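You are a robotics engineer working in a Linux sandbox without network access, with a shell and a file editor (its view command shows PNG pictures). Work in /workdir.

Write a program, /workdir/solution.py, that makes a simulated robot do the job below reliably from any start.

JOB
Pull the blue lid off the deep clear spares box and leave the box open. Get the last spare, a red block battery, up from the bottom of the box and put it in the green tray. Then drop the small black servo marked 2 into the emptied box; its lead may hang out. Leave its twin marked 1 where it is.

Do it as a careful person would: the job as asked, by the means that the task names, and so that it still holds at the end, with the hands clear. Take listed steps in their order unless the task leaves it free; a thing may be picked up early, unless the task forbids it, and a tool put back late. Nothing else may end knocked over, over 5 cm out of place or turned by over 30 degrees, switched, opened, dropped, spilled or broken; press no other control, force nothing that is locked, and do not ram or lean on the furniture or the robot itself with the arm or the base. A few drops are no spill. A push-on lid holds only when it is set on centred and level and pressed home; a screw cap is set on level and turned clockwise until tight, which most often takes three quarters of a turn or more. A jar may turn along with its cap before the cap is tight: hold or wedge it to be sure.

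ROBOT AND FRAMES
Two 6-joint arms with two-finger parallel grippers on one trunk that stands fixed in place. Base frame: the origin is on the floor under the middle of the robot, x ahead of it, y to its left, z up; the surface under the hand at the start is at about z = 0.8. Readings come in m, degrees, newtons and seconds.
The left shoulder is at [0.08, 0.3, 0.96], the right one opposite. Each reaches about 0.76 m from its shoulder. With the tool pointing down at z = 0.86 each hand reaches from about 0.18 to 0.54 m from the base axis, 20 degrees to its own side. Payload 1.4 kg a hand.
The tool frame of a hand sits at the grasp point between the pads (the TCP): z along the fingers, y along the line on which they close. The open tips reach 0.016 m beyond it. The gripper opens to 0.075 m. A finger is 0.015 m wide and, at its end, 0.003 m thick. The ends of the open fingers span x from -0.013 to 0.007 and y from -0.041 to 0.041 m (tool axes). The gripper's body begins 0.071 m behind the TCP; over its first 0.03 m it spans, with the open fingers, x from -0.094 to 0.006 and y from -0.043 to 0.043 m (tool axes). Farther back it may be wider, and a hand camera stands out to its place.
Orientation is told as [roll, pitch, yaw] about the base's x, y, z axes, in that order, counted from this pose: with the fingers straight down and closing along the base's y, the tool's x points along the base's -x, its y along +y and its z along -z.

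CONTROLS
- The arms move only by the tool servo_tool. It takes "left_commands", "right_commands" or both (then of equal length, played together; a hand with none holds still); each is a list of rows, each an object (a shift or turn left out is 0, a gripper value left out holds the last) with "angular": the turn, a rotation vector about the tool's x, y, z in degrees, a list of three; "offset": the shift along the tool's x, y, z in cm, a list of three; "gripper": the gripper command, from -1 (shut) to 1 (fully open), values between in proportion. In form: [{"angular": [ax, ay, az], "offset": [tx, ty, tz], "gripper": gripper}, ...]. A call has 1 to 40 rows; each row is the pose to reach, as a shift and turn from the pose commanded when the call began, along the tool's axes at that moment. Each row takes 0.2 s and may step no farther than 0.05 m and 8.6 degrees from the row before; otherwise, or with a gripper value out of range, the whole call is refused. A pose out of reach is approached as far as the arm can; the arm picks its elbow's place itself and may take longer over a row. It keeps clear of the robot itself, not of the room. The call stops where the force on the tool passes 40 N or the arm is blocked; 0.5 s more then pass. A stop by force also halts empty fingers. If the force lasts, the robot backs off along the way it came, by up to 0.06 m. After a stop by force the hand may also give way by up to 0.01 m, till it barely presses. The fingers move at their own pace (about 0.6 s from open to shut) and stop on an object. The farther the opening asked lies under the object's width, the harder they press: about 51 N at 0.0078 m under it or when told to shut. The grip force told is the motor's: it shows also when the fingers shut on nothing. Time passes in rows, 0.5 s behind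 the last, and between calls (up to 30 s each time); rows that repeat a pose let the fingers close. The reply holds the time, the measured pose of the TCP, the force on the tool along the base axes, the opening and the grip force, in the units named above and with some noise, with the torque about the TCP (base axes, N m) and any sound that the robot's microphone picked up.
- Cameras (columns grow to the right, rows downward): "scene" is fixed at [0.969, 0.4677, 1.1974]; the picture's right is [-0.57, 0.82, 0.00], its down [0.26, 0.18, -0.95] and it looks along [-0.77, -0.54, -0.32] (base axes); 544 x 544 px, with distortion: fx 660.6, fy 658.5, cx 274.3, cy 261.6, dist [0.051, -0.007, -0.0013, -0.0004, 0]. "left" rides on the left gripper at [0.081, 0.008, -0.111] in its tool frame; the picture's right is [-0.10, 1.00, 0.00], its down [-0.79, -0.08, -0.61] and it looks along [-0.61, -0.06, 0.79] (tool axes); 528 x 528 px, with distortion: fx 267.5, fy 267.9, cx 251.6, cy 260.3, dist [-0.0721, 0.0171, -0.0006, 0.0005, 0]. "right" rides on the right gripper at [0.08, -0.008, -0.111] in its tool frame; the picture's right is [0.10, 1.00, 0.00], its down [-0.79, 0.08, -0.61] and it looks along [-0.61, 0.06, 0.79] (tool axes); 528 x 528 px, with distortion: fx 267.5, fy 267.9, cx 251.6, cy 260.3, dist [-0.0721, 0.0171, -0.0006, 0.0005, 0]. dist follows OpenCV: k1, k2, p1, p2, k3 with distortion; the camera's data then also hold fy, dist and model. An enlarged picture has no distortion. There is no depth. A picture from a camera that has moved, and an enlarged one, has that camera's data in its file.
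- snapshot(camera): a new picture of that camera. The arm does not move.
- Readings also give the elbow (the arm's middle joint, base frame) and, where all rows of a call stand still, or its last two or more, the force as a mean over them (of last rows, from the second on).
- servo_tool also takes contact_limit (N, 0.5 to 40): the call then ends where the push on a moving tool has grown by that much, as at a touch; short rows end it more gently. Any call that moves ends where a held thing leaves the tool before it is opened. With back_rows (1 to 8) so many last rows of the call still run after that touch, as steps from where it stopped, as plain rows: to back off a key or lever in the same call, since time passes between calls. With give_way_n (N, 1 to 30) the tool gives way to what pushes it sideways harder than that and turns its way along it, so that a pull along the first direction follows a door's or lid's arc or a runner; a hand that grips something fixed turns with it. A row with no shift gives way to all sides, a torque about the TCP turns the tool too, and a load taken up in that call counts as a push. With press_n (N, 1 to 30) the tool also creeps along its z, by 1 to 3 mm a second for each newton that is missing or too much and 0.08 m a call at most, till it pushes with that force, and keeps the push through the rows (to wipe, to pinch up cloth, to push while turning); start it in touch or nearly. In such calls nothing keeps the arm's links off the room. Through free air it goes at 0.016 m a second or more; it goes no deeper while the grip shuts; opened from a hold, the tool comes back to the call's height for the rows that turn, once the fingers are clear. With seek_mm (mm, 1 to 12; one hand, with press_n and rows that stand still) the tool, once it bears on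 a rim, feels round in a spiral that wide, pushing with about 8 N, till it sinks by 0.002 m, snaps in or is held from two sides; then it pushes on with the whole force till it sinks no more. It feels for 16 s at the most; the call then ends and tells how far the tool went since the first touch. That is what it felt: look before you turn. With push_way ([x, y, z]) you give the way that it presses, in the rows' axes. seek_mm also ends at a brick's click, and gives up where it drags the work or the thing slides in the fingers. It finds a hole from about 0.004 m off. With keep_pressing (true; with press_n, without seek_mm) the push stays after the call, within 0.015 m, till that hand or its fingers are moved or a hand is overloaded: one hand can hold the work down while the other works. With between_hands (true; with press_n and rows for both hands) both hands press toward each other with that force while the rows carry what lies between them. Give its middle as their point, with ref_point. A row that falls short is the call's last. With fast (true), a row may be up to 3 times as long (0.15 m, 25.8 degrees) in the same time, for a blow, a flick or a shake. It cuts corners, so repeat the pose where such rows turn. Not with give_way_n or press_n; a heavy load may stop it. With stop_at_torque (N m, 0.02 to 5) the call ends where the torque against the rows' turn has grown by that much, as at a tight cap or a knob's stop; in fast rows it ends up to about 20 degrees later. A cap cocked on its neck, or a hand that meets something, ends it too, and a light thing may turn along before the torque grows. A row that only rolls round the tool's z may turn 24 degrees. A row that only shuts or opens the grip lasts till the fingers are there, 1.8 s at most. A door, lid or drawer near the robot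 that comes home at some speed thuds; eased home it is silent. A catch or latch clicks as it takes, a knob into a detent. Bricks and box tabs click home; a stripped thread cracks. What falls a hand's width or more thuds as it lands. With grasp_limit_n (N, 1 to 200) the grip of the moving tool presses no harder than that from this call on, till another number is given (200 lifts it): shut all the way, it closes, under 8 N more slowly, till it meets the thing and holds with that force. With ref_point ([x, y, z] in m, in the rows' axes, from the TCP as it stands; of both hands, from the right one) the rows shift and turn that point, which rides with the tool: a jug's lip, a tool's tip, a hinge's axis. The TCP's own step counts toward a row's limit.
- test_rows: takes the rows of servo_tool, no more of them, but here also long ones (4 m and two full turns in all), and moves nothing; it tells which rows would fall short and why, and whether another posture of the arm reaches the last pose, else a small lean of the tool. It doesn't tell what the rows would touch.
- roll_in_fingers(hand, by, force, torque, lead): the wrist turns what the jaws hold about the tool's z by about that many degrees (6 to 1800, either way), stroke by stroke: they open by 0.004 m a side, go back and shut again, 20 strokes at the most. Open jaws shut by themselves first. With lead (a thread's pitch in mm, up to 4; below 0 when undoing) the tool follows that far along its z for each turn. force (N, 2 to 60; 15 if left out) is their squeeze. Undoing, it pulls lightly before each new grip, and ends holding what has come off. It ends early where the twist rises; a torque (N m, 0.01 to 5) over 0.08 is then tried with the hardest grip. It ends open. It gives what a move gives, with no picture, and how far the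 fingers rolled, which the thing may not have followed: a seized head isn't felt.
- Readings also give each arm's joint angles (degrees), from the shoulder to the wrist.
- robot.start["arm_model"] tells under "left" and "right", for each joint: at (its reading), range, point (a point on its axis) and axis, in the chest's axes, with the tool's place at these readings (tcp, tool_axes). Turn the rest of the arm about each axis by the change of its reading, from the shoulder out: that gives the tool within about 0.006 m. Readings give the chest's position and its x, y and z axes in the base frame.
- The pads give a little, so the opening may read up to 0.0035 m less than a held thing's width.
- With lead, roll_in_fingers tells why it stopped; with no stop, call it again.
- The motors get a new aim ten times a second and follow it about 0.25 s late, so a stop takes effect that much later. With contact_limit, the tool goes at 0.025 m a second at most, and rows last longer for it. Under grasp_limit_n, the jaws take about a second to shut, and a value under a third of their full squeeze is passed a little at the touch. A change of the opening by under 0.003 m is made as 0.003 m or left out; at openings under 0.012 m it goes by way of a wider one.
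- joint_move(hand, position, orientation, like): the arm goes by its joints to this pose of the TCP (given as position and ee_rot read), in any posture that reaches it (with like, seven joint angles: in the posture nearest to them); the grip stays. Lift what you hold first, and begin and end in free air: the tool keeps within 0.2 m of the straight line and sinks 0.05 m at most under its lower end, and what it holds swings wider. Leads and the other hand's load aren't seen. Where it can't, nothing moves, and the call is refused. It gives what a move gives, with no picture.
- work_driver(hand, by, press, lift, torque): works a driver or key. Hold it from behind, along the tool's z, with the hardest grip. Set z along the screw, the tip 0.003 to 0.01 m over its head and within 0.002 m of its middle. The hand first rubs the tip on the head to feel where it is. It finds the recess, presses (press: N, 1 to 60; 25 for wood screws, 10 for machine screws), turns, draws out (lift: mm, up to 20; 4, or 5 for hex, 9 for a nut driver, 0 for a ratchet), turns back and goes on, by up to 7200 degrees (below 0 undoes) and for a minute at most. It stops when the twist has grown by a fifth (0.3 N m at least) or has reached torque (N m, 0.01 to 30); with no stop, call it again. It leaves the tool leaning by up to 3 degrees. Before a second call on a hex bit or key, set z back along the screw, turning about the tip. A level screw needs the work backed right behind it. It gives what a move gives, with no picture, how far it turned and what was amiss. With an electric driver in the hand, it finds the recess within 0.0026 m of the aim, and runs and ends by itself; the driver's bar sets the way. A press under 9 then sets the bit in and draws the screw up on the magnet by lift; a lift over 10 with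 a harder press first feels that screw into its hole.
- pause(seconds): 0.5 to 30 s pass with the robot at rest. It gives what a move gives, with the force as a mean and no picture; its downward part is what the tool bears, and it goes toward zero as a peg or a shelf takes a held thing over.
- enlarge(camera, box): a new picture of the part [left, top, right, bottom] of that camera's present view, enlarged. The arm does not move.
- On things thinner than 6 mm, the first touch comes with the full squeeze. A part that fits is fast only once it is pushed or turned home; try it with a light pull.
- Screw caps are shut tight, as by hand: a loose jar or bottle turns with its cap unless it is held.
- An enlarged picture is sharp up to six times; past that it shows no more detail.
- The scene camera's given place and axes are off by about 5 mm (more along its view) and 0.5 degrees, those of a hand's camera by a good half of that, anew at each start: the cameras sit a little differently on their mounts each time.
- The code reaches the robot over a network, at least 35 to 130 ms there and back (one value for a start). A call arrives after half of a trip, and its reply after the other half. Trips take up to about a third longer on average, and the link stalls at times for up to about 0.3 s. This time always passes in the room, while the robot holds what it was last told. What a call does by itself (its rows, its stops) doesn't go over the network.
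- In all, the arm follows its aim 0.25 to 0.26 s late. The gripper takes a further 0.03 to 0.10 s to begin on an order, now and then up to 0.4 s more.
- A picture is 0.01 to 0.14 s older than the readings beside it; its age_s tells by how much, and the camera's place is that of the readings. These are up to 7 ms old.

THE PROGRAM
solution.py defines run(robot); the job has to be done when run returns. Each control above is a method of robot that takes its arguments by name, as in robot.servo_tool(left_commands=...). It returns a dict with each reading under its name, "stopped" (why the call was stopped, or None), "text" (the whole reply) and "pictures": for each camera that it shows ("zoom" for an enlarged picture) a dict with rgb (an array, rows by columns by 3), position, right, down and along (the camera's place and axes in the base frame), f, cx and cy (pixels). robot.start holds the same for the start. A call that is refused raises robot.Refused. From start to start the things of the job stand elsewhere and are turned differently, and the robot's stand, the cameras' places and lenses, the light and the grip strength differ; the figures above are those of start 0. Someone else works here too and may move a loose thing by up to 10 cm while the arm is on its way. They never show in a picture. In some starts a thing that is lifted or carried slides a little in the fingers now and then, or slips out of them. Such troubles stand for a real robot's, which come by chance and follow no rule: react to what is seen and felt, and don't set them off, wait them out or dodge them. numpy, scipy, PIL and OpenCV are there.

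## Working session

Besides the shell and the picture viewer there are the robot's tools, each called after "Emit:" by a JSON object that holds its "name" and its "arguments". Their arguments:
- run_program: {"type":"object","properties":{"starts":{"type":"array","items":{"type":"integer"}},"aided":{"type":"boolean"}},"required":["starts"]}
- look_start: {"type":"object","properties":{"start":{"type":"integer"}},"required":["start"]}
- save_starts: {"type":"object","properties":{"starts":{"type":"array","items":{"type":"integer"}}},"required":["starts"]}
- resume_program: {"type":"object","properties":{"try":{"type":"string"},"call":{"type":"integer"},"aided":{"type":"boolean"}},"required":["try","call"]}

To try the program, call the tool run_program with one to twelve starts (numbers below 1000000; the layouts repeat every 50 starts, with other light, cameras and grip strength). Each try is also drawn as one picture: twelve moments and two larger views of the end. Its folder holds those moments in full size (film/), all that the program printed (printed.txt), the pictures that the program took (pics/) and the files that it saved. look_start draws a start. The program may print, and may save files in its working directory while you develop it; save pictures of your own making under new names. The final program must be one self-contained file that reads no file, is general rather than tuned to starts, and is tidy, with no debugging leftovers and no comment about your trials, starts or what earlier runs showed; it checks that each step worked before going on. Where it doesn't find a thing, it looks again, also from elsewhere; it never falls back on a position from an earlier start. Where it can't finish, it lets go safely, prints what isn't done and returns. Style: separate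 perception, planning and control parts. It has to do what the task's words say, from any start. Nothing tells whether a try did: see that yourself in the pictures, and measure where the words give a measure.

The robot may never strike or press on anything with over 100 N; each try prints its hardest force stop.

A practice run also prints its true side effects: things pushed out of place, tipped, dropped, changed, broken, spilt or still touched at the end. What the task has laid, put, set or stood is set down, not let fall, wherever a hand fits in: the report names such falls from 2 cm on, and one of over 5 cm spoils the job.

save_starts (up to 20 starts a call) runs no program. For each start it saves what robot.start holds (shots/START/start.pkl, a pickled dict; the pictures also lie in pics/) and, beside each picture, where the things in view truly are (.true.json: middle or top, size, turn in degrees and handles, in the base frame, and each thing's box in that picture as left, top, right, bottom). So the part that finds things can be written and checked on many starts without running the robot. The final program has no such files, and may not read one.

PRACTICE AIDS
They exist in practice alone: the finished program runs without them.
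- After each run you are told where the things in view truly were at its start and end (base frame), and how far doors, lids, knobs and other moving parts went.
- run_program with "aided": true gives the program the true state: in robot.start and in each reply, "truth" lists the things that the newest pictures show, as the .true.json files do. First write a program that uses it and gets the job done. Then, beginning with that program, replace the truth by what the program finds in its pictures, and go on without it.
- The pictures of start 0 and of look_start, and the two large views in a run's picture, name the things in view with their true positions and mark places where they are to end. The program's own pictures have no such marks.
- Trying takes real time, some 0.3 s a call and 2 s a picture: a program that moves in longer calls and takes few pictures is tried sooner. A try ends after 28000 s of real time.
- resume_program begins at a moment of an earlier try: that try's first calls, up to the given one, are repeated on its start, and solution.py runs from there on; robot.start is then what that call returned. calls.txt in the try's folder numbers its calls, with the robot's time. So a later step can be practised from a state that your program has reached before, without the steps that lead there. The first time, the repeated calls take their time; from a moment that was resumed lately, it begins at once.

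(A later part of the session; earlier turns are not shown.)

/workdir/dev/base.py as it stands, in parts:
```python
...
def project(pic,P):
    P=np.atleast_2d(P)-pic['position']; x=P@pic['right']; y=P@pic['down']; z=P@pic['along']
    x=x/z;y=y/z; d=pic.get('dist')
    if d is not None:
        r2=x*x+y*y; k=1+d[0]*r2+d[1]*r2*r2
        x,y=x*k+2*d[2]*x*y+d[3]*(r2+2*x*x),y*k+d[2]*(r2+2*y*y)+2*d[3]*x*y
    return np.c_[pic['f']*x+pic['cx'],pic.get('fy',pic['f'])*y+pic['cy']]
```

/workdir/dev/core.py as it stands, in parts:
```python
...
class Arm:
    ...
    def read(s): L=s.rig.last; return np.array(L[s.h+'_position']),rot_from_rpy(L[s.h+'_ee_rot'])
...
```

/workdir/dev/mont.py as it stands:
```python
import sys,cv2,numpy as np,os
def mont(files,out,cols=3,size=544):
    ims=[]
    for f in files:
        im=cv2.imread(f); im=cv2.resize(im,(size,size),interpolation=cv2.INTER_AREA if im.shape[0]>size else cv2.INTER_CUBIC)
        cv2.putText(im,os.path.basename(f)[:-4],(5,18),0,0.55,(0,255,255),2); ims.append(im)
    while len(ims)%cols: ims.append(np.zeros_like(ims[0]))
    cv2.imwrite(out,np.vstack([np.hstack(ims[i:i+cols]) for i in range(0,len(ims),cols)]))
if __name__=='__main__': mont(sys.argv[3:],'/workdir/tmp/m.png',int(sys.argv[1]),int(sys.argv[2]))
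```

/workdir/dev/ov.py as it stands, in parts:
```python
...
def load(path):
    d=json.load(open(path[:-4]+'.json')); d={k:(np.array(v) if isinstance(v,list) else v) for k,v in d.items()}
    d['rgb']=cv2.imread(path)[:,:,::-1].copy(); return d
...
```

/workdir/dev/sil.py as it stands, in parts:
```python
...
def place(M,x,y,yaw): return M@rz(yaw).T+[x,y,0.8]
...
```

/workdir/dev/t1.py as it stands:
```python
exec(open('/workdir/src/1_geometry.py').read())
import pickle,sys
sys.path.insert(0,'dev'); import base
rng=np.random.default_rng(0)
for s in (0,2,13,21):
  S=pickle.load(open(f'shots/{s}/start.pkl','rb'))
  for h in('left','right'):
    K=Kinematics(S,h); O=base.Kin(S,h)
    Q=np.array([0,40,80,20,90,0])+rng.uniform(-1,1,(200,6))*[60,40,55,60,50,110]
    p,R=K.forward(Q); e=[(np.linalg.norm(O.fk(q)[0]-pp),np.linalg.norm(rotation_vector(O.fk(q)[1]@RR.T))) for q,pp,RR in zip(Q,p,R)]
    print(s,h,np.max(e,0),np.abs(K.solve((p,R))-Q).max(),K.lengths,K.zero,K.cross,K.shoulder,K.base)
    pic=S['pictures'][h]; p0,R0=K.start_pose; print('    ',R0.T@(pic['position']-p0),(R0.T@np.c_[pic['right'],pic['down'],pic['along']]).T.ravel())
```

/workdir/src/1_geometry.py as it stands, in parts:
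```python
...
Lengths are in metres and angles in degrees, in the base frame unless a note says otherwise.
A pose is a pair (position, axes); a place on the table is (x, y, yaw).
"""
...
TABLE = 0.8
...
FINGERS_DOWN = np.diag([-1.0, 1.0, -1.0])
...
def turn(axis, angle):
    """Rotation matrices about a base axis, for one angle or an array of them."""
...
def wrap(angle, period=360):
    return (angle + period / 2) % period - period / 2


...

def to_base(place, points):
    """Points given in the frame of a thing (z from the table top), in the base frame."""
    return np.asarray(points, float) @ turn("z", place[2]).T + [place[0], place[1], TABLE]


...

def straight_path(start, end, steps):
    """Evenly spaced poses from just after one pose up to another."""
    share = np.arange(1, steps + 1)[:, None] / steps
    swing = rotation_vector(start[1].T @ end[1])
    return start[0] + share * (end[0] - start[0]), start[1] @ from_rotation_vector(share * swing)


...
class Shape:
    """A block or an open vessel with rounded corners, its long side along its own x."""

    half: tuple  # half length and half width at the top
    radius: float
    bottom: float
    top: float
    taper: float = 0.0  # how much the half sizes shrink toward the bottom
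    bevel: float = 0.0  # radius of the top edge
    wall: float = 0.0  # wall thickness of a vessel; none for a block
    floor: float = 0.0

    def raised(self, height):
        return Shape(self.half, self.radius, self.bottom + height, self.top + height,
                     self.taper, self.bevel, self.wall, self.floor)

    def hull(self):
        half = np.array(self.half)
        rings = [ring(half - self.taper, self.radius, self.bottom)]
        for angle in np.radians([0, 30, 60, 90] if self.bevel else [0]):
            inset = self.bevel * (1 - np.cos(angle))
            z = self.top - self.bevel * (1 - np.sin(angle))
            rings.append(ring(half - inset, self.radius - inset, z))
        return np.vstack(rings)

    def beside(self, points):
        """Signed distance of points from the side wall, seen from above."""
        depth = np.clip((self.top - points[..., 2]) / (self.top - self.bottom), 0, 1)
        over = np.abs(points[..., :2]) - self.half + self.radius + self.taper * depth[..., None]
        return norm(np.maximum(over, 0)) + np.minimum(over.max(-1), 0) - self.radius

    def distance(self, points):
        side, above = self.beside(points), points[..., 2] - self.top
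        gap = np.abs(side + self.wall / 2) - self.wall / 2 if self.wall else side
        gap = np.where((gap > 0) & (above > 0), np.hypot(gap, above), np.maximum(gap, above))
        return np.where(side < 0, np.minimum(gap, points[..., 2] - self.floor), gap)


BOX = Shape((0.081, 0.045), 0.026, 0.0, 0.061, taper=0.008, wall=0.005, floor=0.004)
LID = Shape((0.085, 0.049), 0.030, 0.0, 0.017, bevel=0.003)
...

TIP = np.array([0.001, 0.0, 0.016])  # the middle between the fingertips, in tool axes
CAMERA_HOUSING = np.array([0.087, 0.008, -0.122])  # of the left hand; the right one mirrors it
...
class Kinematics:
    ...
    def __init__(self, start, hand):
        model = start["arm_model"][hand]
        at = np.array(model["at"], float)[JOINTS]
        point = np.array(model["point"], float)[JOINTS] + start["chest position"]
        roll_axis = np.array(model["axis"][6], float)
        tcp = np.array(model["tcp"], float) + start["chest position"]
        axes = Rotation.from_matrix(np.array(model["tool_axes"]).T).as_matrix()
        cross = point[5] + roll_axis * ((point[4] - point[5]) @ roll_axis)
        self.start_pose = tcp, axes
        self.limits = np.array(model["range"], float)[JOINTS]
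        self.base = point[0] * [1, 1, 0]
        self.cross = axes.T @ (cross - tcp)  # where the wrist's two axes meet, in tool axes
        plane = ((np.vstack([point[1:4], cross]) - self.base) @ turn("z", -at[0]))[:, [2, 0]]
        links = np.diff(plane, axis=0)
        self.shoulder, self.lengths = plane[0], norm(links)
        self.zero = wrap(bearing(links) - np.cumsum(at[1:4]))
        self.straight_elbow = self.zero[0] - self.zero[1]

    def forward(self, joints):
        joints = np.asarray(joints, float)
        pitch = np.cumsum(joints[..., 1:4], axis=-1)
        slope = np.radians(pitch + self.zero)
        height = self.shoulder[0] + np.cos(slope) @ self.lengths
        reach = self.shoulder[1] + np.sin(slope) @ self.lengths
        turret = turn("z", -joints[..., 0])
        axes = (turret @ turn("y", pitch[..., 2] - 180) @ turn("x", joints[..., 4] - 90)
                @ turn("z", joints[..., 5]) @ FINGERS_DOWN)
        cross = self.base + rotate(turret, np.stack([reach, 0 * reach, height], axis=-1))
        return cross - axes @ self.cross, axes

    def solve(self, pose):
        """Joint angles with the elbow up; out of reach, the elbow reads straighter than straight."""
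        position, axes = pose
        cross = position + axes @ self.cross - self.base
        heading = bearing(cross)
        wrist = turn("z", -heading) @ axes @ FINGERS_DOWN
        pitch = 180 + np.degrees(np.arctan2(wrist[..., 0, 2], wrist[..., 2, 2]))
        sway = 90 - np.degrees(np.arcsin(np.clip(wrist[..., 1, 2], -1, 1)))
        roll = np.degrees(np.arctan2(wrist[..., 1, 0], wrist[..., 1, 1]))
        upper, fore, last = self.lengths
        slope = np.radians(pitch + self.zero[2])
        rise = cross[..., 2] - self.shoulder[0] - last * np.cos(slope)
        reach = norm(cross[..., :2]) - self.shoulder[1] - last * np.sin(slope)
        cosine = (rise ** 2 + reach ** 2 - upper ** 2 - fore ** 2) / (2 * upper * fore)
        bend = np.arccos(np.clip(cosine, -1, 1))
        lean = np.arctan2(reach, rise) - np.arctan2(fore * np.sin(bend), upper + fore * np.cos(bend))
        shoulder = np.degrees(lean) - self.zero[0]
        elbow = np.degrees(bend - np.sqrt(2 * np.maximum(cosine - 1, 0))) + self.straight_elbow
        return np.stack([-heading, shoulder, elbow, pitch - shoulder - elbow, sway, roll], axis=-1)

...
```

View /workdir/tmp/m.png

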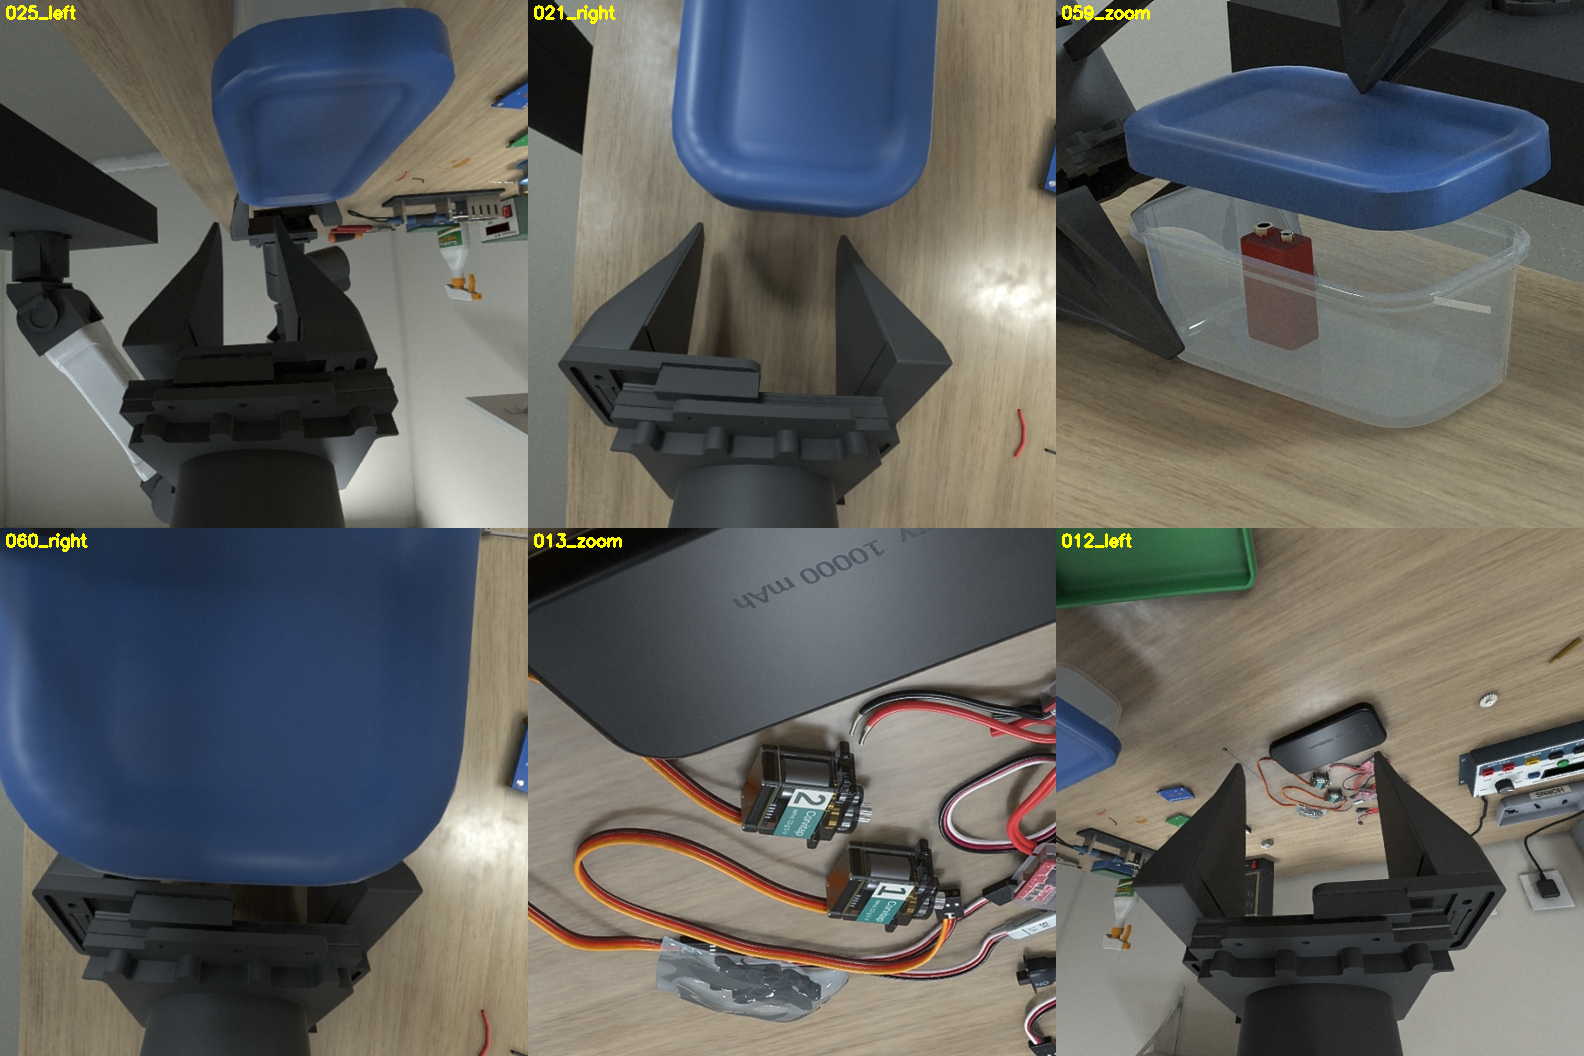

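```bash
cd /workdir; python3 - <<'EOF'
s=open('src/1_geometry.py').read()
s=s.replace('''A pose is a pair (position, axes); a place on the table is (x, y, yaw).''','''A pose is a pair (position, axes); the place of a thing is (x, y, z, yaw, pitch, roll).''')
a=s.index('def to_base(place'); b=s.index('def straight_path')
s=s[:a]+s[b:]
a=s.index('    def raised(self'); b=s.index('    def hull(self)')
s=s[:a]+s[b:]
s=s.replace('''    bottom: float
    top: float
''','''    height: float
''')
s=s.replace('self.radius, self.bottom)]','self.radius, 0.0)]').replace('z = self.top - self.bevel','z = self.height - self.bevel')
s=s.replace('''depth = np.clip((self.top - points[..., 2]) / (self.top - self.bottom), 0, 1)''','''depth = np.clip(1 - points[..., 2] / self.height, 0, 1)''')
s=s.replace('points[..., 2] - self.top','points[..., 2] - self.height')
a=s.index('BOX = Shape('); b=s.index('TIP = np.array')
s=s[:a]+'''class Body:
    """A shape at a place."""

    def __init__(self, shape, place):
        self.shape, self.place = shape, np.array(place, float)
        self.position, self.yaw = self.place[:3], self.place[3]
        self.axes = turn("z", place[3]) @ turn("y", place[4]) @ turn("x", place[5])
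        self.middle = self.to_base([0, 0, shape.height / 2])

    def to_base(self, points):
        return self.position + np.asarray(points, float) @ self.axes.T

    def to_own(self, points):
        return (np.asarray(points, float) - self.position) @ self.axes

    def hull(self):
        return self.to_base(self.shape.hull())

    def beside(self, points):
        return self.shape.beside(self.to_own(points))

    def distance(self, points):
        return self.shape.distance(self.to_own(points))


BOX = Shape((0.081, 0.045), 0.026, 0.061, taper=0.008, wall=0.005, floor=0.004)
LID = Shape((0.085, 0.049), 0.030, 0.017, bevel=0.003)
LID_SEAT = 0.051  # height of the lid's lower edge on the shut box
LID_RECESS = 0.010  # height of the lid's sunken middle over its lower edge
LID_RIM = 0.006  # how far the raised rim lies inside the lid's edge
TRAY = Shape((0.075, 0.050), 0.008, 0.0215, taper=0.002, wall=0.006, floor=0.003)
BATTERY_UPRIGHT = Shape((0.013, 0.0088), 0.002, 0.046)
BATTERY_FLAT = Shape((0.023, 0.013), 0.001, 0.0175)
BATTERY_ON_EDGE = Shape((0.023, 0.0088), 0.001, 0.026)
SERVO = Shape((0.0113, 0.012), 0.001, 0.012)  # x runs along its label, toward the teal end
ROBOT_BAR = Body(Shape((0.15, 0.4), 0.001, 0.11), (0, 0, TABLE, 0, 0, 0))

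'''+s[b:]
s=s.replace('''        self.start_pose = tcp, axes
''','''        self.side = 1 if hand == "left" else -1  # the right arm's joints mirror the left's
''').replace('turn("z", -at[0])','turn("z", -self.side * at[0])')
s=s.replace('''        turret = turn("z", -joints[..., 0])
        axes = (turret @ turn("y", pitch[..., 2] - 180) @ turn("x", joints[..., 4] - 90)
                @ turn("z", joints[..., 5]) @ FINGERS_DOWN)''','''        turret = turn("z", -self.side * joints[..., 0])
        wrist = turn("x", self.side * (joints[..., 4] - 90)) @ turn("z", self.side * joints[..., 5])
        axes = turret @ turn("y", pitch[..., 2] - 180) @ wrist @ FINGERS_DOWN''')
s=s.replace('sway = 90 - np.degrees(','sway = -np.degrees(')
s=s.replace('''        return np.stack([-heading, shoulder, elbow, pitch - shoulder - elbow, sway, roll], axis=-1)''','''        return np.stack([-self.side * heading, wrap(shoulder), elbow, wrap(pitch - shoulder - elbow),
                         90 + self.side * sway, self.side * roll], axis=-1)''')
open('src/1_geometry.py','w').write(s)
EOF
sed -i '/pic=S/d' dev/t1.py; python3 dev/t1.py | cut -c1-100; cat dev/col.py | head -30
```

```text
0 left [0.0001 0.0084] 4.263256414560601e-13 [0.264  0.2522 0.0741] [ -0.002  -13.768   -0.0319] [-0
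0 right [0.     0.0098] 3.339550858072471e-13 [0.264  0.2522 0.074 ] [  0.0006 -13.7691   0.0436] [-
2 left [0.0001 0.0107] 1.8474111129762605e-13 [0.264  0.2523 0.074 ] [ -0.0013 -13.7373   0.0325] [-
2 right [0.0001 0.0075] 3.801403636316536e-13 [0.264  0.2522 0.0739] [  0.0078 -13.7492  -0.0056] [-
13 left [0.    0.014] 2.8066438062523957e-13 [0.264  0.2523 0.0739] [ -0.0071 -13.7544   0.017 ] [-0
13 right [0.0001 0.0117] 4.938272013532696e-13 [0.264  0.2522 0.074 ] [ -0.0094 -13.7673  -0.0227] [
21 left [0.     0.0095] 3.197442310920451e-13 [0.264  0.2523 0.074 ] [ -0.0081 -13.7643   0.0156] [-
21 right [0.0001 0.0109] 4.121147867408581e-13 [0.264  0.2522 0.074 ] [ -0.0016 -13.7508   0.0199] [
import sys; sys.path.insert(0,'/workdir/dev')
from ov import *
rows=[]
for s in range(50):
    d=pickle.load(open(f'shots/{s}/start.pkl','rb'))
    out=[]
    for c in ['scene','right','left']:
        rgb=d['pictures'][c]['rgb']; hsv=cv2.cvtColor(rgb,cv2.COLOR_RGB2HSV)
        for n,(lo,hi) in {'lid':(95,130),'passed parts tray':(45,90)}.items():
            for t in json.load(open(f'shots/{s}/pics/000_{c}.true.json'))['things']:
                if t['name']==n and 'box' in t:
                    l,tp,r,b=t['box']; h=hsv[tp:b,l:r].reshape(-1,3); m=(h[:,0]>lo)&(h[:,0]<hi)&(h[:,1]>60)
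                    if m.sum()>300: rows.append((n,c,*np.percentile(h[m],[3,50,97],axis=0).T.ravel()))
for n in ['lid','passed parts tray']:
    a=np.array([r[2:] for r in rows if r[0]==n]); print(n,len(a)); print(a.min(0)); print(np.median(a,0)); print(a.max(0))
```

```bash
cd /workdir; cat > dev/col2.py <<'EOF'
import sys; sys.path.insert(0,'/workdir/dev')
from ov import *
rows=[];ims=[]
for s in range(50):
    d=pickle.load(open(f'shots/{s}/start.pkl','rb'))
    for c in ['scene','right','left']:
        pic=d['pictures'][c]; X,Y=np.meshgrid(np.arange(.33,.62,.01),np.arange(-.5,.5,.01)); P=np.c_[X.ravel(),Y.ravel(),np.full(X.size,.8)]
        Q=P-pic['position']; z=Q@pic['along']; ok=(z>0.02)&(np.abs(Q@pic['right'])<z)&(np.abs(Q@pic['down'])<z)
        U=project(pic,P[ok]).round().astype(int); n=pic['rgb'].shape[0]; U=U[(U>=0).all(1)&(U<n).all(1)]
        col=cv2.GaussianBlur(pic['rgb'],(0,0),1.5)[U[:,1],U[:,0]].astype(float)
        warm=(col[:,0]>1.08*col[:,2])&(col[:,0]>0.95*col[:,1])&(col[:,0]<2.2*col[:,2])&(col[:,1]>50)
        m=np.median(col[warm],0); rows.append((s,c,len(col),warm.sum(),m[1],m[0]/m[1],m[2]/m[1]))
for c in ['scene','right','left']:
    a=np.array([r[2:] for r in rows if r[1]==c]); print(c); print(a.min(0)); print(np.median(a,0)); print(a.max(0))
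EOF
python3 dev/col2.py; python3 dev/mont.py 6 264 $(for s in 1 3 5 7 9 11; do for c in scene left right; do echo shots/$s/pics/000_$c.png; done; done)
```

```text
scene
[1931.    0.   nan   nan   nan]
[2376.5 1766.     nan    nan    nan]
[2818. 2161.   nan   nan   nan]
right
[1350.      588.      106.        1.036     0.7833]
[1368.      765.      130.        1.098     0.8509]
[1598.      950.      153.        1.1917    0.8978]
left
[1324.      615.      118.        0.9927    0.7857]
[1346.5     855.5     138.5       1.0863    0.8375]
[1380.     1105.      201.        1.1575    0.9062]
numpy/_core/fromnumeric.py:3860: RuntimeWarning: Mean of empty slice.
  return _methods._mean(a, axis=axis, dtype=dtype,
numpy/_core/_methods.py:136: RuntimeWarning: invalid value encountered in divide
  ret = um.true_divide(
```

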